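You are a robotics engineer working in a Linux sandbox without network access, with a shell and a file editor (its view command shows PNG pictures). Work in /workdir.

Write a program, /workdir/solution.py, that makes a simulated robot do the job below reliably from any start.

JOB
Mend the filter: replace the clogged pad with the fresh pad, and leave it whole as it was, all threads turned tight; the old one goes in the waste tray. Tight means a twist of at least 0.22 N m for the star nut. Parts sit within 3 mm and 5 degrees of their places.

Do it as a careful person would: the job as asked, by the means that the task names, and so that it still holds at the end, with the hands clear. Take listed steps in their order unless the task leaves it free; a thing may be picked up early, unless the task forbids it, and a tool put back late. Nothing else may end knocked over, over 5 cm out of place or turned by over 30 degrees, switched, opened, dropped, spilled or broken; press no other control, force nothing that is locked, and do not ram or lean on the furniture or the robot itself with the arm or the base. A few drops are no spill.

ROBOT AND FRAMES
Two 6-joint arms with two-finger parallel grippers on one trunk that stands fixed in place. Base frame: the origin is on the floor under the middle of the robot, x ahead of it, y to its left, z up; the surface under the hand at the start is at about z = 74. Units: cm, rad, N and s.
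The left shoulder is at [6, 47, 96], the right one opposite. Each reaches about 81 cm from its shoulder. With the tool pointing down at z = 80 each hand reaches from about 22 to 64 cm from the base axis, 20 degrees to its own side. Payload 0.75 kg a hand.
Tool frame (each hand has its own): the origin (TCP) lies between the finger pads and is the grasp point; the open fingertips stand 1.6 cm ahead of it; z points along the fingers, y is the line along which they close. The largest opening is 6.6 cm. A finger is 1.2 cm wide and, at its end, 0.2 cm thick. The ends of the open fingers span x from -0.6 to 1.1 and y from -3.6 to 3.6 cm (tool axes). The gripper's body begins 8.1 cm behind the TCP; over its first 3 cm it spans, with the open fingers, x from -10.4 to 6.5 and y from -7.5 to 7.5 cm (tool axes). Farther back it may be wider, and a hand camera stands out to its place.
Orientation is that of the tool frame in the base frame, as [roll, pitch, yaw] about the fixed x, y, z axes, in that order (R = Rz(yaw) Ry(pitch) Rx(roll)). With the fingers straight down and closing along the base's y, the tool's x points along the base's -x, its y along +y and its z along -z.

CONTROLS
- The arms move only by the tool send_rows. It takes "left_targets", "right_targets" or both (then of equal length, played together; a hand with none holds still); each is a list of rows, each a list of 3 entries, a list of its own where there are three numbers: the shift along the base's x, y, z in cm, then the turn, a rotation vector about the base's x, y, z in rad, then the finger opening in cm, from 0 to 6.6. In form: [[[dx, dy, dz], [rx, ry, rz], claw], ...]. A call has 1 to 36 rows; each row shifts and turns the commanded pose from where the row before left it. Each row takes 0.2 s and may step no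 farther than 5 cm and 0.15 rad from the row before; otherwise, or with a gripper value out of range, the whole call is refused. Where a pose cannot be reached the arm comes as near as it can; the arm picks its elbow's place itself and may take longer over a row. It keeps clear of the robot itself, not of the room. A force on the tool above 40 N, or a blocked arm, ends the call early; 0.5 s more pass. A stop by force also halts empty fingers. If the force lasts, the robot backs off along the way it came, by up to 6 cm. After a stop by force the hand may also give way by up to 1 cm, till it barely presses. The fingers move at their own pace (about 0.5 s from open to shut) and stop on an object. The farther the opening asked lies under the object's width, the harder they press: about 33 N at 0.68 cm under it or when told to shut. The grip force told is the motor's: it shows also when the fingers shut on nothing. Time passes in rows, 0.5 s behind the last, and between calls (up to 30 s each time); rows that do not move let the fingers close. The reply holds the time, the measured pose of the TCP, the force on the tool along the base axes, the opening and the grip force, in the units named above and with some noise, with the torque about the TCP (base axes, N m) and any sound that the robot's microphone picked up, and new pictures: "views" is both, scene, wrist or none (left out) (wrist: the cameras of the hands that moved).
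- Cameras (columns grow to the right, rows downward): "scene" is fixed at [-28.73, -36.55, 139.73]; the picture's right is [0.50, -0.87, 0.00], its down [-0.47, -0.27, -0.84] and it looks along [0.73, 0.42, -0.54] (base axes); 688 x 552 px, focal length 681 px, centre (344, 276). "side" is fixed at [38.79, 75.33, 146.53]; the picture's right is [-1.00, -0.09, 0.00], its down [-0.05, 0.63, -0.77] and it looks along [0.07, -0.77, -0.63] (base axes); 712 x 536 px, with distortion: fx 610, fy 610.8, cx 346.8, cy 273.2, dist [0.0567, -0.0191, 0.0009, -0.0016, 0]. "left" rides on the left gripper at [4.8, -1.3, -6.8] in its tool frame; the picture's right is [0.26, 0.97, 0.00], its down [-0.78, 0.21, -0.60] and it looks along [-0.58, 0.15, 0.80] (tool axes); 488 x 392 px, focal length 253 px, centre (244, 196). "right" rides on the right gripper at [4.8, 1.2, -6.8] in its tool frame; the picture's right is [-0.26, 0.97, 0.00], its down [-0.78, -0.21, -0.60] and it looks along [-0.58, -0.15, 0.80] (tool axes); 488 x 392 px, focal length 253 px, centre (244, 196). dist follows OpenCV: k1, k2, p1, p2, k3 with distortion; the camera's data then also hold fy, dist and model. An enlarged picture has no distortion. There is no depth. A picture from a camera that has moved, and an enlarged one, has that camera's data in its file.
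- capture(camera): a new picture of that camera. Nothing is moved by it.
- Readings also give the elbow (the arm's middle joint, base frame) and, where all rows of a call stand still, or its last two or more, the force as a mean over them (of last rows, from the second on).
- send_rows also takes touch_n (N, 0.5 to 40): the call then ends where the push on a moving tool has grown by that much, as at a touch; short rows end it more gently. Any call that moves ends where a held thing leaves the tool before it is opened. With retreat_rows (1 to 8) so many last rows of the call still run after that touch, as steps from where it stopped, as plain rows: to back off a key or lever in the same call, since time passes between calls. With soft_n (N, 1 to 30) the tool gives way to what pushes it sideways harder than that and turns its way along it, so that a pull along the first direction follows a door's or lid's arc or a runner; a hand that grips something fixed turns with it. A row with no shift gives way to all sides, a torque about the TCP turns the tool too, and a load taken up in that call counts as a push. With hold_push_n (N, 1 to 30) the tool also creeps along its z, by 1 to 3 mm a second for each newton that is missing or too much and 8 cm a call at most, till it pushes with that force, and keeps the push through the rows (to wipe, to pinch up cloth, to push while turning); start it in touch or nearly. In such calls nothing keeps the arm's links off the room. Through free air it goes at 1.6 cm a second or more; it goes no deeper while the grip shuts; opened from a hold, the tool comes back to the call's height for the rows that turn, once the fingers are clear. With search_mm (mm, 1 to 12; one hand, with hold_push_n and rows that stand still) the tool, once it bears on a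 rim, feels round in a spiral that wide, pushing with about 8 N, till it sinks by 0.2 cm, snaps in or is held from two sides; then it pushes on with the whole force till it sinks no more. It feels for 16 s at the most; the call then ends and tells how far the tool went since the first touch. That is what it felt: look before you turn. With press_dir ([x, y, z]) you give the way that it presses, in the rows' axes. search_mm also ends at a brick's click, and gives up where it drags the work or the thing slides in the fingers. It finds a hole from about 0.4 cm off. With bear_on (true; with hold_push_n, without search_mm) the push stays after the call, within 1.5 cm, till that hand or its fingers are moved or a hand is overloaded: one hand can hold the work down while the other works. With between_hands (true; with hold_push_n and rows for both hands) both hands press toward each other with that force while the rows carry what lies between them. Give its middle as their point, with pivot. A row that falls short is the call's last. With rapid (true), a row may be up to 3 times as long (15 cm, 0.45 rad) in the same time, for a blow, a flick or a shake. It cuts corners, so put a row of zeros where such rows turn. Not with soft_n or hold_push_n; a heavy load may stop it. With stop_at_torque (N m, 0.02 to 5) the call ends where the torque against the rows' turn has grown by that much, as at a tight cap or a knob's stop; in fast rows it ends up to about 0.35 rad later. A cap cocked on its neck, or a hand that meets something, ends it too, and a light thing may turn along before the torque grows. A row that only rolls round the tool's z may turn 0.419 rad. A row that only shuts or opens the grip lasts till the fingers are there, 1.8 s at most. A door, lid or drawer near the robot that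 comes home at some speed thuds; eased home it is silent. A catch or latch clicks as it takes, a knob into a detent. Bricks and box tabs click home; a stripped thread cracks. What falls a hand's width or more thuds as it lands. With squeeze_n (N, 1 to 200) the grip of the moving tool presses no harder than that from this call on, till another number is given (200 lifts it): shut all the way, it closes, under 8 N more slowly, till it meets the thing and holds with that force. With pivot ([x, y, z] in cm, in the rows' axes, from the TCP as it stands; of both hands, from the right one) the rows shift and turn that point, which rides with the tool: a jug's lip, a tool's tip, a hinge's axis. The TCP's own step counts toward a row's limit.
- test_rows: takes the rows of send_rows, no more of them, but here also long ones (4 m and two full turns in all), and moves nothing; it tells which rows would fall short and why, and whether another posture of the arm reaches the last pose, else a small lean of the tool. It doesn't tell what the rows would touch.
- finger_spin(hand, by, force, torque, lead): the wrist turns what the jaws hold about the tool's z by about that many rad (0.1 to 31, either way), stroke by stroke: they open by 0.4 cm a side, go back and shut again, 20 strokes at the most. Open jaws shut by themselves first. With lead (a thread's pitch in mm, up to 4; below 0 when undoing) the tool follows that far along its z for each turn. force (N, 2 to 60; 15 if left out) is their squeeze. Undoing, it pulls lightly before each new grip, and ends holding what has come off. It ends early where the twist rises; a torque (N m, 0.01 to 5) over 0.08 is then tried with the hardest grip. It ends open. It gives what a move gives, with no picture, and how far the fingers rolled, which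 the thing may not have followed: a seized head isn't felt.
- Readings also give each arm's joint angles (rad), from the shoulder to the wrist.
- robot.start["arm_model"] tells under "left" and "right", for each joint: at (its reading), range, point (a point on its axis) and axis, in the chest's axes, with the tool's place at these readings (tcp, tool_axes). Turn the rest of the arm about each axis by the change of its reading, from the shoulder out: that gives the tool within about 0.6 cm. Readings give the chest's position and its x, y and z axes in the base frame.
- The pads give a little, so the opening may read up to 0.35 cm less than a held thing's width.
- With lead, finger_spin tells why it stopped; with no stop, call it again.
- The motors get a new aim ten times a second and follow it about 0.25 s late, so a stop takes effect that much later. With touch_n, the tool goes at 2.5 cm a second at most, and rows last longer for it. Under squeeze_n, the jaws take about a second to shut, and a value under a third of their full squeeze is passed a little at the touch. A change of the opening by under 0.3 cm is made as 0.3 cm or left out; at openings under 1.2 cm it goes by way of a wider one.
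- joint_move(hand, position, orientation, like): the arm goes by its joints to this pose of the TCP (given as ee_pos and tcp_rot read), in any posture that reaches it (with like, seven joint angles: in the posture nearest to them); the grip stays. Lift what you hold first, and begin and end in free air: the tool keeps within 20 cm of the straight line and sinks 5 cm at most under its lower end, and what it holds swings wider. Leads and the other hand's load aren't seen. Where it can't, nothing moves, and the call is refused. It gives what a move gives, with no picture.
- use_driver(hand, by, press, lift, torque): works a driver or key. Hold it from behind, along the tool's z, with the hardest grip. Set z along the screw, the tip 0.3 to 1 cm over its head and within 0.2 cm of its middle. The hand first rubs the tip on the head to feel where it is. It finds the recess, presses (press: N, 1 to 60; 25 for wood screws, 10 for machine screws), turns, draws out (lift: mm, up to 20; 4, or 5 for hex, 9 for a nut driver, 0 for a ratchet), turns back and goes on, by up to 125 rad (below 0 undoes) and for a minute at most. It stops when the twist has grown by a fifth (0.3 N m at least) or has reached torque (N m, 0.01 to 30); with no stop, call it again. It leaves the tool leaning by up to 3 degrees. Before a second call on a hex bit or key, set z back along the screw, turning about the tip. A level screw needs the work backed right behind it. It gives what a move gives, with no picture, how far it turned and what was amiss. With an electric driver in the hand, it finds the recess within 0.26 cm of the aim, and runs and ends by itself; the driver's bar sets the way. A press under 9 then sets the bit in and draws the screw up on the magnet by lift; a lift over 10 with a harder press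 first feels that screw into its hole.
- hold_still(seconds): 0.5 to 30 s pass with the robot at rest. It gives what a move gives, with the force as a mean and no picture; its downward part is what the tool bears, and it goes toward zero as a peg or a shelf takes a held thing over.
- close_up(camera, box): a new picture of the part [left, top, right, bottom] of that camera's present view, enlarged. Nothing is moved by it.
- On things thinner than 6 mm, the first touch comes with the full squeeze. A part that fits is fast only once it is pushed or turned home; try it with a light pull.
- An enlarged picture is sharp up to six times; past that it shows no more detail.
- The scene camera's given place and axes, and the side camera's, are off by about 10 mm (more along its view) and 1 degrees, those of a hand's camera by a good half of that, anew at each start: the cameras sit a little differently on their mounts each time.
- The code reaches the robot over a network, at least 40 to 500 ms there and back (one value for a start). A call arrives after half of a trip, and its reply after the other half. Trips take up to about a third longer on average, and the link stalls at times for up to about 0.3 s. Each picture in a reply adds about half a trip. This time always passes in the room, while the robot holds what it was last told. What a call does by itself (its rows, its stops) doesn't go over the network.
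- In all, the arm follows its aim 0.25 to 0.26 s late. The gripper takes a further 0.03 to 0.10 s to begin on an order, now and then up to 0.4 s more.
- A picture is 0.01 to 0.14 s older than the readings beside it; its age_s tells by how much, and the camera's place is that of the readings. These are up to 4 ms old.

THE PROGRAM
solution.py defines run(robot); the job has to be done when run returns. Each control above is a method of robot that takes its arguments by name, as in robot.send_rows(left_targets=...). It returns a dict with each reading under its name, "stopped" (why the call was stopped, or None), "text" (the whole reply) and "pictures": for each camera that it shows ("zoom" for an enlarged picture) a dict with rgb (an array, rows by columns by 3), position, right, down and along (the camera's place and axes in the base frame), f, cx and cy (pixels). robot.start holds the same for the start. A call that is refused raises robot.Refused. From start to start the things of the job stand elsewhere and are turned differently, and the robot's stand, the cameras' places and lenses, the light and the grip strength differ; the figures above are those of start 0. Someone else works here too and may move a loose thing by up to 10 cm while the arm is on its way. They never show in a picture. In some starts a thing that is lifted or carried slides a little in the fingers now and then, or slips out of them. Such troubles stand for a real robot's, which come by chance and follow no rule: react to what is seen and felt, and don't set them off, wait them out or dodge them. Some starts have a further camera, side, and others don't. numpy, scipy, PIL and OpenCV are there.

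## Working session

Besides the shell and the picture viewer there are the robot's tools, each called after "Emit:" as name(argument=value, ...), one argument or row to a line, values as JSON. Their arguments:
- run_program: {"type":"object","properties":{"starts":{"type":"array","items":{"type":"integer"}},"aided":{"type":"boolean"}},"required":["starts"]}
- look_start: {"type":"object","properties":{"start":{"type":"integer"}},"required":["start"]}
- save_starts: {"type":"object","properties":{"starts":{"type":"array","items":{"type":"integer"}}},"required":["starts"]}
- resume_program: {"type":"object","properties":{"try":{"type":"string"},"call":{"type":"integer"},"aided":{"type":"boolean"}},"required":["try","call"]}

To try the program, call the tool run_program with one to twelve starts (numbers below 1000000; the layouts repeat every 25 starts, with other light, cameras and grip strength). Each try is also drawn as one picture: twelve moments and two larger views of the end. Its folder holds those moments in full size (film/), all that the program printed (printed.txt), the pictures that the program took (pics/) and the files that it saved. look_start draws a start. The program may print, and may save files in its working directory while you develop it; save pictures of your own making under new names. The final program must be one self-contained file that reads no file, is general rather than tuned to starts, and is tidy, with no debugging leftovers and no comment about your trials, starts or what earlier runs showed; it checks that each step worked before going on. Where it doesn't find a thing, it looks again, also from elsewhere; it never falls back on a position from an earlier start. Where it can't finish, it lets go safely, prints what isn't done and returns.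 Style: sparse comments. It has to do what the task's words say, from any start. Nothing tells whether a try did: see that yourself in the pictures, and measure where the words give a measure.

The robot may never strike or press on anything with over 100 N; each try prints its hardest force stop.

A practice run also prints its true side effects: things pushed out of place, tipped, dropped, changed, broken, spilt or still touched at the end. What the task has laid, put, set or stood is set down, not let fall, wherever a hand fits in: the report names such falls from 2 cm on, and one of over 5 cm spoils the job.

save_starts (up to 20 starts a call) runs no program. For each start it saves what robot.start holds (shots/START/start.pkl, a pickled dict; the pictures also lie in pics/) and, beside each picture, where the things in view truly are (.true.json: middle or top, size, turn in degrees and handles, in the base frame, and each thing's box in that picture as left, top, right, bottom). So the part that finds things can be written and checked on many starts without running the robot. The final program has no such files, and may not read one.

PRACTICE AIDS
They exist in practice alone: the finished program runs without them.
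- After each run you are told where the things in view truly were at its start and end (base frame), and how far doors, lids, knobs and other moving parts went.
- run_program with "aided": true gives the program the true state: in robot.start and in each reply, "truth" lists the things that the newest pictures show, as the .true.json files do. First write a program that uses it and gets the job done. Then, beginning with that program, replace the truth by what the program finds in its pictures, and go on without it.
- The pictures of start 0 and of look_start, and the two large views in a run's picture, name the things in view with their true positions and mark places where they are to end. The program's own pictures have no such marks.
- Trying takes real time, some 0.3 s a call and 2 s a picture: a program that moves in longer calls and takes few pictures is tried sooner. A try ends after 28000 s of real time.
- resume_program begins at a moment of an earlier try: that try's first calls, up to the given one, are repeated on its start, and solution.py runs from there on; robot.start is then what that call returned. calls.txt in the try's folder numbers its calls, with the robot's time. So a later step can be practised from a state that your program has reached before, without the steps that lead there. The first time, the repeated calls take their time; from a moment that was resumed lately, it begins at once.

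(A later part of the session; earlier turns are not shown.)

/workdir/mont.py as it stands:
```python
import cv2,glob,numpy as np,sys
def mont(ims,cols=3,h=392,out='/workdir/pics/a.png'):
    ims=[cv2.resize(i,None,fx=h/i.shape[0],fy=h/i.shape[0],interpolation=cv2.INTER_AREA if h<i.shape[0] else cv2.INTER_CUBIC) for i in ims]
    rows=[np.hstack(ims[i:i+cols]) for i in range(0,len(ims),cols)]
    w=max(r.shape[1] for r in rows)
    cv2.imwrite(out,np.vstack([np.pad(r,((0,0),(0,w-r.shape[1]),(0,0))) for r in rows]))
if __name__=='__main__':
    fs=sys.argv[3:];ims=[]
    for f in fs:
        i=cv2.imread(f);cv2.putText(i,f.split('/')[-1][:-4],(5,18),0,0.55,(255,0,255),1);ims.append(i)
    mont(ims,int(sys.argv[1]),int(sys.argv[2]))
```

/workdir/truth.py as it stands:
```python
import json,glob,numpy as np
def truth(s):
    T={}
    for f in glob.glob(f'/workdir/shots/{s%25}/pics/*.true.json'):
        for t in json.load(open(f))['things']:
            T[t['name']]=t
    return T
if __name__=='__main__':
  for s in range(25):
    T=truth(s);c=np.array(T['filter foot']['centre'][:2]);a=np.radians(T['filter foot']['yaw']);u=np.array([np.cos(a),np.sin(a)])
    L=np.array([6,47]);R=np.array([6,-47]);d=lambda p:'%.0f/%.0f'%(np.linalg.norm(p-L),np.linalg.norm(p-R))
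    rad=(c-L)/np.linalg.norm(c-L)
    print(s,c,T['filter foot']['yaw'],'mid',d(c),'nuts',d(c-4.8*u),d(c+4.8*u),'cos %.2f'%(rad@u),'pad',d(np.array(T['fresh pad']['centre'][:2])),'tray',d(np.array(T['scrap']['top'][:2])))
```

```bash
cd /workdir && ls && cat p1_geo.py p2_vis.py
```

```text
__pycache__
build.sh
cal1.pkl
cal1.py
cal2.py
dev.py
exp.py
fing.py
fr.py
kin.py
lib0.py
main.py
mont.py
orth.py
p1_geo.py
p2_vis.py
p3_arm.py
pics
runs
shots
solution.py
start0
summ.py
truth.py
vis.py
"""Replace the clogged pad of a plate filter.

The hand cameras find every part by fitting its edges; each arm calibrates itself on what it sees.
Lengths are in cm, poses are 4x4 matrices, and a part's origin is the middle of its underside.
"""
from dataclasses import dataclass, field

import cv2
import numpy as np
from scipy.optimize import least_squares
from scipy.spatial.transform import Rotation

TABLE = 74.0
OPEN = 6.6
TIP = 1.6
UP = np.array([0.0, 0.0, 1.0])
DEG = np.pi / 180


class Trouble(Exception):
    """A step that could not be done."""


# ---------------------------------------------------------------- geometry

def turn(v):
    return cv2.Rodrigues(np.array(v, float))[0]


def turn_vector(R):
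    return Rotation.from_matrix(R).as_rotvec()


def pose(R=np.eye(3), p=(0, 0, 0)):
    T = np.eye(4)
    T[:3, :3], T[:3, 3] = R, p
    return T


def shift(x=0.0, y=0.0, z=0.0):
    return pose(p=(x, y, z))


def spin(x=0.0, y=0.0, z=0.0):
    return pose(turn((x, y, z)))


def upright(x, y, yaw, z=TABLE):
    return shift(x, y, z) @ spin(z=yaw)


def inv(T):
    return pose(T[:3, :3].T, -T[:3, :3].T @ T[:3, 3])


def apply(T, points):
    return np.asarray(points, float) @ T[:3, :3].T + T[:3, 3]


def nudge(T, step):
    """T turned by step[:3] and shifted by step[3:], in its own axes."""
    return T @ pose(turn(step[:3]), step[3:])


def step_between(A, B):
    D = inv(A) @ B
    return np.r_[turn_vector(D[:3, :3]), D[:3, 3]]


def yaw_of(T):
    return np.arctan2(T[1, 0], T[0, 0])


def wrap(angle, period=2 * np.pi):
    return (angle + period / 2) % period - period / 2


def heading(yaw):
    return np.array([np.cos(yaw), np.sin(yaw)])


def norm(v):
    return np.linalg.norm(v, axis=-1)


DOWN = spin(x=np.pi)


# ---------------------------------------------------------------- shapes

def box(length, width, low, high, x=0.0, y=0.0):
    return np.array([[x - length / 2, y - width / 2, low], [x + length / 2, y + width / 2, high]])


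def corners(b):
    return np.array([[x, y, z] for x in b[:, 0] for y in b[:, 1] for z in b[:, 2]])


def line(a, b, step=0.5):
    a, b = np.array(a, float), np.array(b, float)
    n = max(int(norm(b - a) / step), 1)
    return np.c_[a + np.outer((np.arange(n) + 0.5) / n, b - a), np.tile((b - a) / norm(b - a), (n, 1))]


def loop(points, step=0.5):
    return np.vstack([line(a, b, step) for a, b in zip(points, np.roll(points, -1, 0))])


def rectangle(length, width, z):
    return loop(np.array([[1, 1, 1], [-1, 1, 1], [-1, -1, 1], [1, -1, 1]]) * [length / 2, width / 2, z])


def box_edges(b):
    c = corners(b)
    return np.vstack([line(c[i], c[i + k]) for k in (1, 2, 4) for i in range(8) if not i & k])


def ring(x, z, radius, n=16):
    c, s = heading(np.arange(n) * 2 * np.pi / n)
    return np.c_[x + radius * c, radius * s, z + 0 * c, -s, c, 0 * c]


@dataclass
class Shape:
    """Edge points with their directions, boxes that hide them, and upright posts (x, radius, low, high)."""
    edges: list
    solids: list
    posts: list = field(default_factory=list)

    def seen_from(self, eye):
        edges = list(self.edges)
        for x, radius, low, high in self.posts:
            side = np.array([-eye[1], eye[0] - x])
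            for dx, dy in np.outer((1, -1), side) * radius / max(norm(side), 1e-6):
                edges.append(line((x + dx, dy, low), (x + dx, dy, high), 0.4))
        edges = np.vstack(edges)
        points = edges[:, :3]
        rays = eye - points + 1e-9
        free = np.ones(len(points), bool)
        for b in self.solids:
            t0, t1 = (b[0] + 0.02 - points) / rays, (b[1] - 0.02 - points) / rays
            enter, leave = np.minimum(t0, t1).max(1), np.maximum(t0, t1).min(1)
            free &= ~((enter < leave) & (leave > 0) & (enter < 1))
        return points[free], edges[free, 3:]


# ---------------------------------------------------------------- pictures

class View:
    """A picture, the pose of its camera and a mask of the pixels that show the room."""

    def __init__(self, picture, camera=None):
        self.rgb = picture['rgb']
        self.f, self.centre = picture['f'], np.array([picture['cx'], picture['cy']]) - 0.5
        axes = np.array([picture['right'], picture['down'], picture['along']]).T
        self.camera = pose(Rotation.from_matrix(axes).as_matrix(), picture['position']) if camera is None else camera
        self.log = cv2.GaussianBlur(np.log(self.rgb.astype(np.float32) + 20), (0, 0), 0.7)
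        self.clear = np.zeros(self.rgb.shape[:2], np.uint8)
        self.clear[2:-2, 2:-2] = 1

    def pixels(self, points):
        p = apply(inv(self.camera), points)
        return self.f * p[..., :2] / np.maximum(p[..., 2:], 0.3) + self.centre

    def on_plane(self, pixel, z):
        ray = self.camera[:3, :3] @ np.r_[(pixel - self.centre) / self.f, 1]
        return self.camera[:3, 3] + ray * (z - self.camera[2, 3]) / min(ray[2], -1e-3)

    def cover(self, points, margin=3):
        hull = cv2.convexHull(np.clip(self.pixels(points), -2e4, 2e4).astype(np.int32))
        cv2.fillConvexPoly(self.clear, hull, 0)
        cv2.polylines(self.clear, [hull], True, 0, 2 * margin)

    def sample(self, image, pixels):
        flat = pixels.astype(np.float32).reshape(len(pixels), -1, 2)
        return cv2.remap(image, flat, None, cv2.INTER_LINEAR).reshape(*pixels.shape[:-1], -1)

    def shows(self, pixels):
        return self.sample(self.clear, pixels)[..., 0] > 0


@dataclass
class Fit:
    pose: np.ndarray
    quality: float = 0.0
    seen: int = 0
    information: np.ndarray = None


def edge_peaks(view, shape, T, spread):
    """Edges in the picture across each visible model edge, and how a step of T moves the model edge."""
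    points, along = shape.seen_from(apply(inv(T), view.camera[:3, 3]))
    pixels = view.pixels(apply(T, points))
    keep = view.shows(pixels)
    if keep.sum() < 12:
        return None
    points, along, pixels = points[keep], along[keep], pixels[keep]
    tangent = view.pixels(apply(T, points + 0.01 * along)) - pixels
    tangent /= norm(tangent)[:, None] + 1e-12
    normal = tangent[:, ::-1] * (1, -1)
    J = np.stack([((view.pixels(apply(nudge(T, s), points)) - pixels) * normal).sum(1) / 1e-4
                  for s in np.eye(6) * 1e-4], 1)
    reach = int(np.clip(3 * norm(J * spread).max(), 4, 70))
    offsets = np.arange(-reach - 0.5, reach + 0.6, 0.5)
    across = pixels[:, None] + offsets[None, :, None] * normal[:, None]
    profile = np.mean([view.sample(view.log, across + k * tangent[:, None]) for k in (-2, 0, 2)], 0)
    slope = norm(profile[:, 2:] - profile[:, :-2]) * view.shows(across[:, 1:-1])
    before, here, after = slope[:, :-2], slope[:, 1:-1], slope[:, 2:]
    strength = (here > before) * (here >= after) * (before * after > 0) * here ** 2 / (here ** 2 + 0.06 ** 2)
    place = offsets[2:-2] + 0.25 * (before - after) / np.minimum(before - 2 * here + after, -1e-6)
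    best = np.argsort(-strength, 1)[:, :8]
    return J, np.take_along_axis(place, best, 1), np.take_along_axis(strength, best, 1)


def settle_edges(peaks, steps, widths, home, spread):
    """Pulls each trial step onto the nearest edges; returns the best, its support and its information."""
    J, place, strength = peaks
    prior = np.diag(1 / spread ** 2)
    for width in widths:
        miss = place[None] - (steps @ J.T)[..., None]
        pull = strength / (1 + (miss / width) ** 2) ** 2
        nearest = pull.argmax(2)[..., None]
        miss, pull = (np.take_along_axis(a, nearest, 2)[..., 0] for a in (miss, pull))
        weighted = J.T * pull[:, None] * (0.5 / width ** 2)
        information = weighted @ J
        gradient = weighted @ miss[..., None] + ((home - steps) @ prior)[..., None]
        steps = steps + np.linalg.solve(information + prior, gradient)[..., 0]
    best = np.argmax(0.25 * pull.sum(1) - 0.5 * (((steps - home) / spread) ** 2).sum(1))
    return steps[best], pull[best].mean(), information[best]


def fit(view, shape, guess, spread, trials=120):
    """The pose near guess whose edges match the picture; spread is (degrees x3, cm x3) in the part's axes."""
    spread = np.array(spread, float) * [DEG, DEG, DEG, 1, 1, 1]
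    rng = np.random.default_rng(0)
    T = guess
    for scale, count, widths in ((1, trials, (8, 6, 4, 3, 2, 2, 1.5)), (0.3, trials // 3, (3, 2, 2, 1.5, 1.5)),
                                 (0, 1, (1.5, 1.2, 1.2, 1.2))):
        peaks = edge_peaks(view, shape, T, spread * scale)
        if peaks is None:
            return Fit(guess)
        steps = rng.normal(size=(count, 6)) * spread * scale
        steps[0] = 0
        step, quality, information = settle_edges(peaks, steps, widths, step_between(T, guess), spread)
        T = nudge(T, step)
    return Fit(T, quality, len(peaks[0]), information)


def red_blobs(view):
    """Outlines of the red patches, largest first."""
    r, g, b = cv2.split(cv2.GaussianBlur(view.rgb.astype(np.float32), (0, 0), 0.8) + 2)
    red = (r > 1.9 * g) & (r > 1.9 * b) & (r > 45) & (g < 1.5 * b + 8) & (b < 1.45 * g + 6)
    outlines, _ = cv2.findContours(red.astype(np.uint8), cv2.RETR_EXTERNAL, cv2.CHAIN_APPROX_NONE)
    return sorted((cv2.convexHull(c) for c in outlines if cv2.contourArea(c) > 12), key=cv2.contourArea)[::-1]


def middle(outline):
    m = cv2.moments(outline)
    return np.array([m['m10'], m['m01']]) / m['m00']
```

```bash
cd /workdir && cat p3_arm.py dev.py exp.py solution.py build.sh
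```

```text
# ---------------------------------------------------------------- arms

JOINTS = [0, 1, 3, 4, 5, 6]
FRICTION = np.array([4.5, 12.0, 8.0, 2.5, 2.0, 5.0]) / 1000
SAG = np.array([0.0, -17.0, -12.0, 0.0, 2.0, 0.0]) / 1000
REACH = 60.2
FINGER_X = 0.3
FINGER = ((0.5, 1.65, 0.0, 0.25), (1.9, -3.0, 0.15, 2.4), (2.3, -4.5, 0.2, 3.0), (2.3, -6.0, 0.2, 3.0))
FINGER_CORNER = (0.8, 0.0, 1.5)


class Arm:
    """One arm. Poses are true ones: the joint readings corrected by the calibrated offsets."""

    def __init__(self, robot, hand):
        self.robot, self.hand = robot, hand
        model, chest = robot.start['arm_model'][hand], np.array(robot.start['chest position'])
        self.home, self.limits = np.array(model['at'])[JOINTS], np.array(model['range'])[JOINTS]
        self.points = np.array(model['point'])[JOINTS] + chest
        self.axes = np.array(model['axis'])[JOINTS]
        self.axes /= norm(self.axes)[:, None]
        self.rest = pose(Rotation.from_matrix(np.array(model['tool_axes']).T).as_matrix(), model['tcp'] + chest)
        self.shoulder = self.points[1]
        self.wrist = apply(inv(self.rest), self.points[4])
        self.offsets, self.mount_error = np.zeros(6), np.zeros(6)
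        self.sightings, self.finger_marks = [], []
        self.slack, self.bias = np.zeros(6), SAG.copy()
        self.claw, self.load = OPEN, None
        self.take(robot.start)
        self.command = self.read
        self.mount = inv(self.read) @ View(robot.start['pictures'][hand]).camera

    def forward(self, q, jacobian=False):
        T, axes, points = np.eye(4), [], []
        for axis, point, angle in zip(self.axes, self.points, q - self.home):
            axes.append(T[:3, :3] @ axis)
            points.append(apply(T, point))
            R = turn(axis * angle)
            T = T @ pose(R, point - R @ point)
        T = T @ self.rest
        if not jacobian:
            return T
        return T, np.hstack([np.cross(axes, T[:3, 3] - points), axes]).T

    def inverse(self, goal, q):
        for _ in range(60):
            T, J = self.forward(q, True)
            miss = np.r_[goal[:3, 3] - T[:3, 3], turn_vector(goal[:3, :3] @ T[:3, :3].T)]
            if np.abs(miss).max() < 1e-4:
                break
            dq = np.linalg.solve(J.T @ J + 1e-4 * np.eye(6), J.T @ miss)
            q = q + dq * min(1, 0.3 / np.abs(dq).max())
            q[2] = max(q[2], 0.24)
        return q

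    def take(self, reply):
        self.reply = reply
        self.read = pose(Rotation.from_euler('xyz', reply[self.hand + '_tcp_rot']).as_matrix(),
                         reply[self.hand + '_ee_pos'])
        self.q = self.inverse(self.read, np.array(reply[self.hand + '_joint angles'])[JOINTS])
        self.gap = reply[self.hand + '_finger_gap']

    @property
    def tool(self):
        return self.forward(self.q + self.offsets)

    def stretch(self, T):
        return norm(apply(T, self.wrist) - self.shoulder)

    def leaned(self, T, axis=None, reach=REACH):
        """T leaned about its TCP, round axis if given, by as little as brings it within reach."""
        outward = np.cross(T[:3, 3] - self.shoulder, UP)
        axis = outward / norm(outward) if axis is None else axis * np.sign(axis @ outward)
        for angle in np.arange(0, 45, 0.5) * DEG:
            leaning = pose(turn(axis * angle) @ T[:3, :3], T[:3, 3])
            if self.stretch(leaning) <= reach:
                break
        return leaning

    def roll_for(self, T):
        """The wrist's angle at T."""
        outward = T[:2, 3] - self.shoulder[:2]
        now = self.tool
        base = now[:2, 3] - self.shoulder[:2]
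        change = yaw_of(T) - yaw_of(now) - np.arctan2(outward[1], outward[0]) + np.arctan2(base[1], base[0])
        return wrap(self.q[5] + self.offsets[5] + change * np.sign(self.axes[5, 2]))

    # -- motion

    def send(self, rows, **options):
        """Plays (command pose, claw) rows; returns whether they all ran."""
        for first in range(0, len(rows), 36):
            targets = []
            for T, claw in rows[first:first + 36]:
                rotation = turn_vector(T[:3, :3] @ self.command[:3, :3].T)
                targets.append([(T[:3, 3] - self.command[:3, 3]).tolist(), rotation.tolist(), float(claw)])
                self.command, self.claw = T, claw
            self.take(self.robot.send_rows(**{self.hand + '_targets': targets}, **options))
            if self.reply['stopped'] or 'out of reach' in self.reply['text']:
                self.command, self.slack = self.read, np.zeros(6)
                return False
        return True

    def rows_to(self, goals, speed, claw):
        """Rows along straight lines through goals, with each joint's friction added in its direction of travel."""
        rows, q, T, last = [], self.q + self.offsets, self.tool, self.command
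        for goal in goals:
            change = goal[:3, 3] - T[:3, 3]
            tilt = np.cross(T[:3, 2], goal[:3, 2])
            tilt *= np.arcsin(min(norm(tilt), 1)) / max(norm(tilt), 1e-9)
            roll = turn_vector((turn(tilt) @ T[:3, :3]).T @ goal[:3, :3])[2]
            wanted = (self.roll_for(goal) - q[5]) * -np.sign(self.axes[5] @ -self.rest[:3, 2])
            roll = wanted + wrap(roll - wanted)
            n = int(max(norm(change) / speed, (abs(roll) + norm(tilt)) / 0.12)) + 1
            for t in np.arange(1, n + 1) / n:
                between = pose(turn(tilt * t) @ T[:3, :3] @ turn(UP * roll * t), T[:3, 3] + change * t)
                before, q = q, self.inverse(self.leaned(between, reach=REACH + 0.25), q)
                self.slack = np.clip(self.slack + (q - before) / 0.001, -1, 1)
                aim = self.forward(q - self.offsets + self.bias + FRICTION * self.slack)
                jump = step_between(last, aim)
                parts = int(max(norm(jump[:3]) / 0.145, norm(jump[3:]) / 4.8)) + 1
                rows += [(nudge(last, jump * k / parts), claw) for k in range(1, parts + 1)]
                last = aim
            T = goal
        return rows, q

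    def move(self, *goals, speed=3.0, claw=None, **options):
        rows, self.aim = self.rows_to(goals, speed, self.claw if claw is None else claw)
        return self.send(rows, **options)

    def miss(self, goal):
        return goal[:3, 3] - self.tool[:3, 3], norm(step_between(self.tool, goal)[:3])

    def settle(self, goal, sideways=0.1, height=0.15, tries=6):
        """Corrects a pose in free air until the readings agree with it."""
        for _ in range(tries):
            error, angle = self.miss(goal)
            if norm(error[:2]) < sideways and abs(error[2]) < height and angle < 0.8 * DEG:
                return True
            lag = self.inverse(goal, self.q + self.offsets) - self.q - self.offsets
            self.bias = np.clip(self.bias + 0.7 * np.clip(lag, -0.02, 0.02), -0.05, 0.05)
            if not self.move(goal):
                break
        return False

    def fingers(self, claw):
        return self.send([(self.command, claw)] * 2)

    # -- camera

    def camera_at(self, q, offsets, mount_error):
        return self.forward(q + offsets) @ nudge(self.mount, mount_error)

    def look(self, window=None):
        if window is None:
            picture = self.robot.capture(camera=self.hand)['pictures'][self.hand]
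        else:
            picture = self.robot.close_up(camera=self.hand, box=window)['pictures']['zoom']
        view = View(picture)
        view.q = self.inverse(view.camera @ inv(self.mount), self.q)
        self.place_view(view)
        return view

    def place_view(self, view):
        view.camera = self.camera_at(view.q, self.offsets, self.mount_error)
        view.tool = self.forward(view.q + self.offsets)
        view.clear[2:-2, 2:-2] = 1
        for side in (-1, 1):
            for pair in zip(FINGER, FINGER[1:]):
                view.cover(apply(view.tool, [(FINGER_X + k * half, side * (self.gap / 2 + y), z)
                                             for half, z, *ys in pair for y in ys for k in (-1, 1)]))

    def mark_fingers(self):
        """Notes where the open fingertips' corners appear."""
        view = self.look([114, 60, 374, 268])
        grey = view.log.mean(2)
        for side in (-1, 1):
            corner = np.array(FINGER_CORNER) + (0, side * self.gap / 2, 0)
            expected = view.pixels(apply(view.tool, corner))
            low = np.maximum(expected - 70, 0).astype(int)
            patch = grey[low[1]:low[1] + 140, low[0]:low[0] + 140]
            dark, bright = np.percentile(patch, (4, 70))
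            count, labels, stats, _ = cv2.connectedComponentsWithStats((patch < (dark + bright) / 2).astype(np.uint8))
            if bright - dark < 0.6 or count < 2:
                continue
            pixels = np.argwhere(labels == 1 + stats[1:, 4].argmax())[:, ::-1] + low
            outward = view.pixels(apply(view.tool, corner + (0.6, -side * 0.3, 0.6))) - expected
            found = pixels[np.argsort(pixels @ outward)[-3:]].mean(0)
            if norm(found - expected) < 60:
                self.finger_marks.append((corner, (found - view.centre) / view.f))

    def calibrate(self, landmarks):
        """Solves joint offsets, camera mount and the upright landmarks' poses from all sightings."""
        names = sorted({name for name, *_ in self.sightings})
        start = np.r_[self.offsets, self.mount_error, 0.0, np.zeros(3 * len(names))]
        spread = np.r_[np.array([1, 1, 1.2, 2, 1.5, 5, 0.5, 0.5, 0.5]) * DEG, 0.4, 0.4, 0.4, 0.15]

        def landmark(x, name):
            dx, dy, dyaw = x[13 + 3 * names.index(name):][:3]
            T = landmarks[name]
            return upright(T[0, 3] + dx, T[1, 3] + dy, yaw_of(T) + dyaw, TABLE + x[12])

        def residuals(x):
            out = [x[:13] / spread / 2]
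            for name, q, seen, root in self.sightings:
                out.append(root @ step_between(self.camera_at(q, x[:6], x[6:12]) @ seen, landmark(x, name)) / 2)
            for corner, ray in self.finger_marks:
                p = apply(inv(nudge(self.mount, x[6:12])), corner)
                out.append((p[:2] / p[2] - ray) / 0.006)
            return np.concatenate(out)

        for loss in ('soft_l1', 'cauchy'):
            start = least_squares(residuals, start, loss=loss, x_scale='jac', max_nfev=12).x
        self.offsets, self.mount_error = start[:6], start[6:12]
        landmarks.update({name: landmark(start, name) for name in names})

    def note(self, name, view, found):
        floor = np.diag(np.array([0.15 * DEG] * 3 + [0.04] * 3) ** 2)
        covariance = np.linalg.inv(found.information + np.eye(6) * 1e-2) + floor
        root = np.linalg.cholesky(np.linalg.inv(covariance)).T
        self.sightings.append((name, view.q, inv(view.camera) @ found.pose, root))

import pickle,numpy as np,cv2,time
np.set_printoptions(precision=2,suppress=True,linewidth=200)
class Proxy:
    def __init__(s,r): s.r=r;s.start=r.start;s.Refused=r.Refused;s.log=[]
    def __getattr__(s,n):
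        def f(**k):
            rep=getattr(s.r,n)(**k);s.log.append((n,k,rep));return rep
        return f
    def dump(s): pickle.dump((s.start,s.log),open('log.pkl','wb'))
    def truth(s,*names):
        t=s.capture(camera='scene').get('truth',[])
        return [(x['name'][:6],x.get('centre'),x['yaw'],x.get('tilt')) for x in t if x['name'].startswith(names)]
def draw(v,shape,T,k=2,img=None,col=(0,255,255)):
    from main import apply,inv
    if img is None:
        img=cv2.resize(v.rgb[...,::-1],None,fx=k,fy=k,interpolation=cv2.INTER_CUBIC)
        m=cv2.resize(v.clear,None,fx=k,fy=k,interpolation=cv2.INTER_NEAREST)==0;img[m,0]=img[m,0]//2+60
    P,_=shape.seen_from(apply(inv(T),v.camera[:3,3]))
    for u in v.pixels(apply(T,P)):
        if np.abs(u).max()<5000: cv2.circle(img,tuple(((u+.5)*k-.5).round().astype(int)),1,col,-1)
    return img
from main import *
from dev import *
from truth import truth
BX=[box(20,12,0,1.0),box(12.4,5.8,3.5,4.4),box(12.4,5,4.4,5.8),box(12.4,5.8,5.8,7.2),box(12.4,5,7.2,8.1),box(12.4,5.8,8.1,9.5)]
SH=Shape([box_edges(b) for b in BX]+[ring(x,11.7,.44) for x in(-4.8,4.8)],BX+[box(3.2,3.2,10,11.69,x) for x in(-4.8,4.8)])
def show(a,tag):
    st=a.reply;h=a.hand
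    ex=[l for l in st['text'].split('\n') if not l.startswith(('left_','right_','time','chest','left joints','right joints'))]
    print(tag,'t',st['time'],a.tool[:3,3],'roll %.2f'%a.q[5],'F',st[h+'_contact_force'],'Tz',st[h+'_ft_torque'][2],'gap',a.gap,st[h+'_grasp_force'],*ex)
def sync(a):
    a.take(a.robot.joint_move(hand=a.hand,position=a.read[:3,3].tolist(),orientation=Rotation.from_matrix(a.read[:3,:3]).as_euler('xyz').tolist()))
def calib(robot):
    a=Arm(robot,'left');r=Arm(robot,'right')
    r.move(shift(-3,-15,0)@r.tool)
    sync(a)
    t={x['name']:x for x in robot.start['truth']}['filter foot'];F=upright(*t['centre'][:2],t['yaw']*DEG);F0=F
    LM={'f':F}
    for i,(dy,x,z) in enumerate([(90,6,28),(-90,6,28),(120,4,21),(60,4,21),(180,5,22)]):
        T=a.leaned(LM['f']@spin(z=dy*DEG)@shift(x,0,z)@DOWN,reach=59)
        a.move(T);v=a.look()
        if i==0:a.mark_fingers()
        f=fit(v,SH,LM['f'],(2,2,5,1,1,.7) if i==0 else (1,1,1,.6,.6,.4),trials=300)
        a.note('f',v,f);a.calibrate(LM)
    return a,r,LM['f']
def roll(a,ang,step=0.4,**k):
    n=int(abs(ang)/step)+1;C=a.command
    return a.send([(C@spin(z=ang*i/n),a.claw) for i in range(1,n+1)],**k)
import sys; sys.path.insert(0,'/workdir')
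from exp import *
def run(robot):
    robot=Proxy(robot)
    try:
        a,r,F=calib(robot)
        G=F@shift(-4.8,0,11.7)@DOWN
        G=min((G@spin(z=k*np.pi/3+np.pi/6*0) for k in range(6)),key=lambda T:abs(a.roll_for(T)+2.5))
        print(a.roll_for(G))
        a.move(shift(z=6)@G,shift(z=2.5)@G,claw=4.6);a.settle(shift(z=2.5)@G);a.look();a.look([124,40,364,232])
        a.move(G,speed=1);a.settle(G);show(a,'at')
        robot.close_up(camera='scene',box=[150,300,400,500]);a.look()
        for k in range(16):
            a.fingers(0);show(a,'shut')
            if k==0:
                a.look()
                for i in range(5): roll(a,-.05);show(a,' ');print(robot.truth('star')[0])
                roll(a,-(5*np.pi/3-.25))
            else: roll(a,-5*np.pi/3)
            show(a,'rolled');z=a.tool[2,3];C=a.command
            a.send([(shift(z=1.)@C,0),(shift(z=2.)@C,0)]);show(a,'pull');print(robot.truth('star','filter f'))
            if a.tool[2,3]>z+.5:break
            a.send([(C,0)]);a.fingers(4.6);roll(a,5*np.pi/3)
        a.move(shift(z=3)@a.tool);a.look();a.look([124,40,364,232]);robot.close_up(camera='scene',box=[150,300,400,500]);print(robot.truth('star','filter f'))
    finally: robot.dump()
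cd /workdir; cat p[0-9]_*.py > main.py
```

```bash
cd /workdir && ls runs runs/011_start8 runs/011_start8/pics | head -100; cat runs/011_start8/printed.txt | cut -c1-260
```

```text
runs:
003_start13
004_start13
005_start0
006_start0
006_start12
006_start7
007_start0
008_start0
009_start0
010_start0
010_start12
011_start8

runs/011_start8:
calls.txt
film
film.png
log.pkl
pics
printed.txt
solution.py

runs/011_start8/pics:
000_left.json
000_left.png
000_right.json
000_right.png
000_scene.json
000_scene.png
000_side.json
000_side.png
005_left.json
005_left.png
006_zoom.json
006_zoom.png
009_left.json
009_left.png
012_left.json
012_left.png
016_left.json
016_left.png
019_left.json
019_left.png
024_left.json
024_left.png
025_zoom.json
025_zoom.png
031_zoom.json
031_zoom.png
032_left.json
032_left.png
035_left.json
035_left.png
037_scene.json
037_scene.png
039_scene.json
039_scene.png
041_scene.json
041_scene.png
043_scene.json
043_scene.png
045_scene.json
045_scene.png
048_scene.json
048_scene.png
057_scene.json
057_scene.png
066_scene.json
066_scene.png
075_scene.json
075_scene.png
084_scene.json
084_scene.png
092_scene.json
092_scene.png
100_scene.json
100_scene.png
108_scene.json
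108_scene.png
110_left.json
110_left.png
111_zoom.json
111_zoom.png
112_zoom.json
112_zoom.png
113_scene.json
113_scene.png
-2.9598323620930973
at t 50.1 [55.86 16.93 85.8 ] roll -2.97 F [-11.8, 6.8, -0.3] Tz -0.05 gap 4.61 0.0
shut t 51.6 [55.87 16.9  85.77] roll -2.97 F [-7.3, 3.9, 1.6] Tz -0.04 gap 3.49 27.0
  t 52.5 [55.87 16.9  85.77] roll -2.92 F [-6.8, 4.6, 2.8] Tz -0.19 gap 3.49 26.7
('star n', [56.2, 16.9, 84.6], -138.0, 0)
  t 53.5 [55.87 16.9  85.77] roll -2.87 F [-7.1, 4.3, 2.0] Tz -0.15 gap 3.49 26.6
('star n', [56.2, 16.9, 84.6], -135.0, 0)
  t 54.6 [55.88 16.91 85.77] roll -2.82 F [-7.1, 4.3, 1.7] Tz -0.13 gap 3.49 26.9
('star n', [56.2, 16.9, 84.6], -132.0, 0)
  t 55.5 [55.88 16.91 85.77] roll -2.77 F [-7.6, 4.3, 1.9] Tz -0.15 gap 3.49 26.2
('star n', [56.2, 16.9, 84.6], -129.0, 0)
  t 56.5 [55.88 16.91 85.77] roll -2.72 F [-7.1, 4.2, 2.0] Tz -0.17 gap 3.49 26.8
('star n', [56.2, 16.9, 84.6], -126.0, 0)
rolled t 59.8 [55.83 16.86 85.85] roll 2.26 F [1.9, -1.0, 4.2] Tz -0.12 gap 3.49 27.5
pull t 60.8 [55.75 16.93 85.91] roll 2.26 F [-15.7, 9.5, -15.6] Tz -0.03 gap 3.5 26.9
[('filter', [52.5, 13.9, 79.7], -140.0, 0), ('star n', [56.2, 17.0, 84.7], 159.0, 0), ('star n', [48.8, 10.9, 84.6], -140.0, 0)]
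shut t 67.5 [56.03 16.92 85.61] roll -2.96 F [-12.4, 5.6, -0.2] Tz 0.0 gap 3.46 27.3
rolled t 70.9 [55.84 16.72 85.63] roll 2.26 F [6.6, -2.7, 4.5] Tz -0.12 gap 3.44 27.0
pull t 72.0 [55.67 16.96 85.69] roll 2.27 F [-16.0, 9.2, -15.6] Tz -0.09 gap 3.44 27.1
[('filter', [52.4, 14.1, 79.7], -139.0, 0), ('star n', [56.1, 17.2, 84.8], 98.0, 0), ('star n', [48.8, 11.0, 84.6], -139.0, 0)]
shut t 78.7 [56.14 17.11 85.58] roll -2.96 F [3.4, -3.2, 2.0] Tz 0.08 gap 3.37 27.4
rolled t 82.1 [55.8  16.68 85.61] roll 2.26 F [-11.1, 5.9, 0.8] Tz -0.14 gap 3.35 27.5
pull t 83.1 [55.7  16.88 85.66] roll 2.26 F [-15.7, 8.2, -14.3] Tz -0.04 gap 3.35 26.9
[('filter', [52.4, 14.3, 79.7], -139.0, 0), ('star n', [56.0, 17.4, 84.9], 5.0, 0), ('star n', [48.8, 11.1, 84.6], -139.0, 0)]
shut t 89.8 [56.14 17.27 85.18] roll -2.96 F [11.2, -6.6, 1.6] Tz 0.12 gap 3.25 27.2
rolled t 93.2 [56.01 16.81 85.2 ] roll 2.26 F [-3.8, 2.1, 0.2] Tz -0.17 gap 3.22 26.8
pull t 94.2 [55.73 17.15 85.25] roll 2.27 F [-17.6, 10.7, -15.7] Tz -0.03 gap 3.23 27.0
[('filter', [52.5, 14.4, 79.8], -138.0, 0), ('star n', [56.1, 17.6, 84.9], 175.0, 0), ('star n', [48.9, 11.2, 84.6], -138.0, 0)]
shut t 100.9 [56.18 17.45 85.36] roll -2.95 F [-3.8, 3.5, -0.2] Tz 0.12 gap 3.35 27.0
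rolled t 104.5 [56.13 16.85 85.36] roll 2.26 F [6.7, -3.8, 0.1] Tz -0.17 gap 3.28 26.8
pull t 105.5 [55.81 17.26 85.4 ] roll 2.27 F [-16.0, 10.0, -18.3] Tz -0.09 gap 3.28 27.0
[('filter', [52.6, 14.7, 79.7], -138.0, 0), ('star n', [56.2, 17.9, 85.0], -50.0, 0), ('star n', [49.0, 11.4, 84.6], -138.0, 0)]
shut t 112.5 [56.45 17.65 85.38] roll -2.96 F [11.7, -4.7, 5.0] Tz -0.03 gap 3.33 27.2
rolled t 115.9 [56.38 17.05 85.37] roll 2.26 F [2.8, -0.2, -0.1] Tz -0.18 gap 3.23 26.8
pull t 116.8 [55.96 17.46 85.4 ] roll 2.26 F [-16.7, 10.5, -15.1] Tz -0.11 gap 3.25 26.8
[('filter', [52.8, 14.9, 79.7], -138.0, 0), ('star n', [56.3, 18.1, 85.0], 58.0, 0), ('star n', [49.2, 11.7, 84.6], -138.0, 0)]
shut t 124.1 [56.52 17.9  85.3 ] roll -2.96 F [9.3, -2.7, 2.4] Tz 0.06 gap 3.26 26.6
rolled t 127.5 [56.5  17.15 85.3 ] roll 2.26 F [12.8, -6.5, -0.2] Tz -0.15 gap 3.21 25.4
pull t 128.5 [55.97 17.82 85.35] roll 2.27 F [-16.0, 11.5, -17.4] Tz -0.08 gap 3.21 25.4
[('filter', [52.8, 15.3, 79.7], -136.0, 0), ('star n', [56.3, 18.6, 85.1], -170.0, 0), ('star n', [49.3, 11.9, 84.6], -136.0, 0)]
shut t 135.2 [57.78 20.09 85.94] roll -2.96 F [-8.3, 13.1, 0.7] Tz 0.11 gap 0.0 19.6
rolled t 138.7 [57.78 20.45 85.94] roll 2.26 F [-6.8, 12.6, 3.1] Tz -0.15 gap 0.0 18.9
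pull t 139.9 [57.46 20.17 87.02] roll 2.27 F [-16.5, 15.0, -5.2] Tz -0.09 gap 0.0 19.4
[('filter', [53.9, 14.6, 79.7], -144.0, 0), ('star n', [57.7, 17.4, 85.0], -39.0, 0), ('star n', [50.0, 11.8, 84.6], -144.0, 0)]
[('filter', [53.9, 14.6, 79.7], -144.0, 0), ('star n', [57.7, 17.4, 85.0], -39.0, 0), ('star n', [50.0, 11.8, 84.6], -144.0, 0)]
```

```bash
cd /workdir && python3 mont.py 3 420 runs/011_start8/pics/{024_left,025_zoom,031_zoom,035_left,111_zoom,112_zoom}.png; cat runs/011_start8/calls.txt | cut -c1-200 | sed -n 20,70p
```

```text
20 47.0 s send_rows
21 47.8 s send_rows
22 48.6 s send_rows
23 49.4 s send_rows
24 50.1 s send_rows
25 50.2 s close_up
26 50.4 s capture
27 51.6 s send_rows
28 51.7 s capture
29 52.5 s send_rows
30 52.6 s capture
31 53.5 s send_rows
32 53.5 s capture
33 54.6 s send_rows
34 54.7 s capture
35 55.5 s send_rows
36 55.6 s capture
37 56.5 s send_rows
38 56.6 s capture
39 59.8 s send_rows
40 60.8 s send_rows
41 60.9 s capture
42 61.7 s send_rows
43 62.9 s send_rows
44 66.3 s send_rows
45 67.5 s send_rows
46 70.9 s send_rows
47 72.0 s send_rows
48 72.1 s capture
49 73.0 s send_rows
50 74.2 s send_rows
51 77.5 s send_rows
52 78.7 s send_rows
53 82.1 s send_rows
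54 83.1 s send_rows
55 83.2 s capture
56 84.0 s send_rows
57 85.2 s send_rows
58 88.6 s send_rows
59 89.8 s send_rows
60 93.2 s send_rows
61 94.2 s send_rows
62 94.3 s capture
63 95.1 s send_rows
64 96.3 s send_rows
65 99.7 s send_rows
66 100.9 s send_rows
67 104.5 s send_rows
68 105.5 s send_rows
69 105.6 s capture
70 106.4 s send_rows
```

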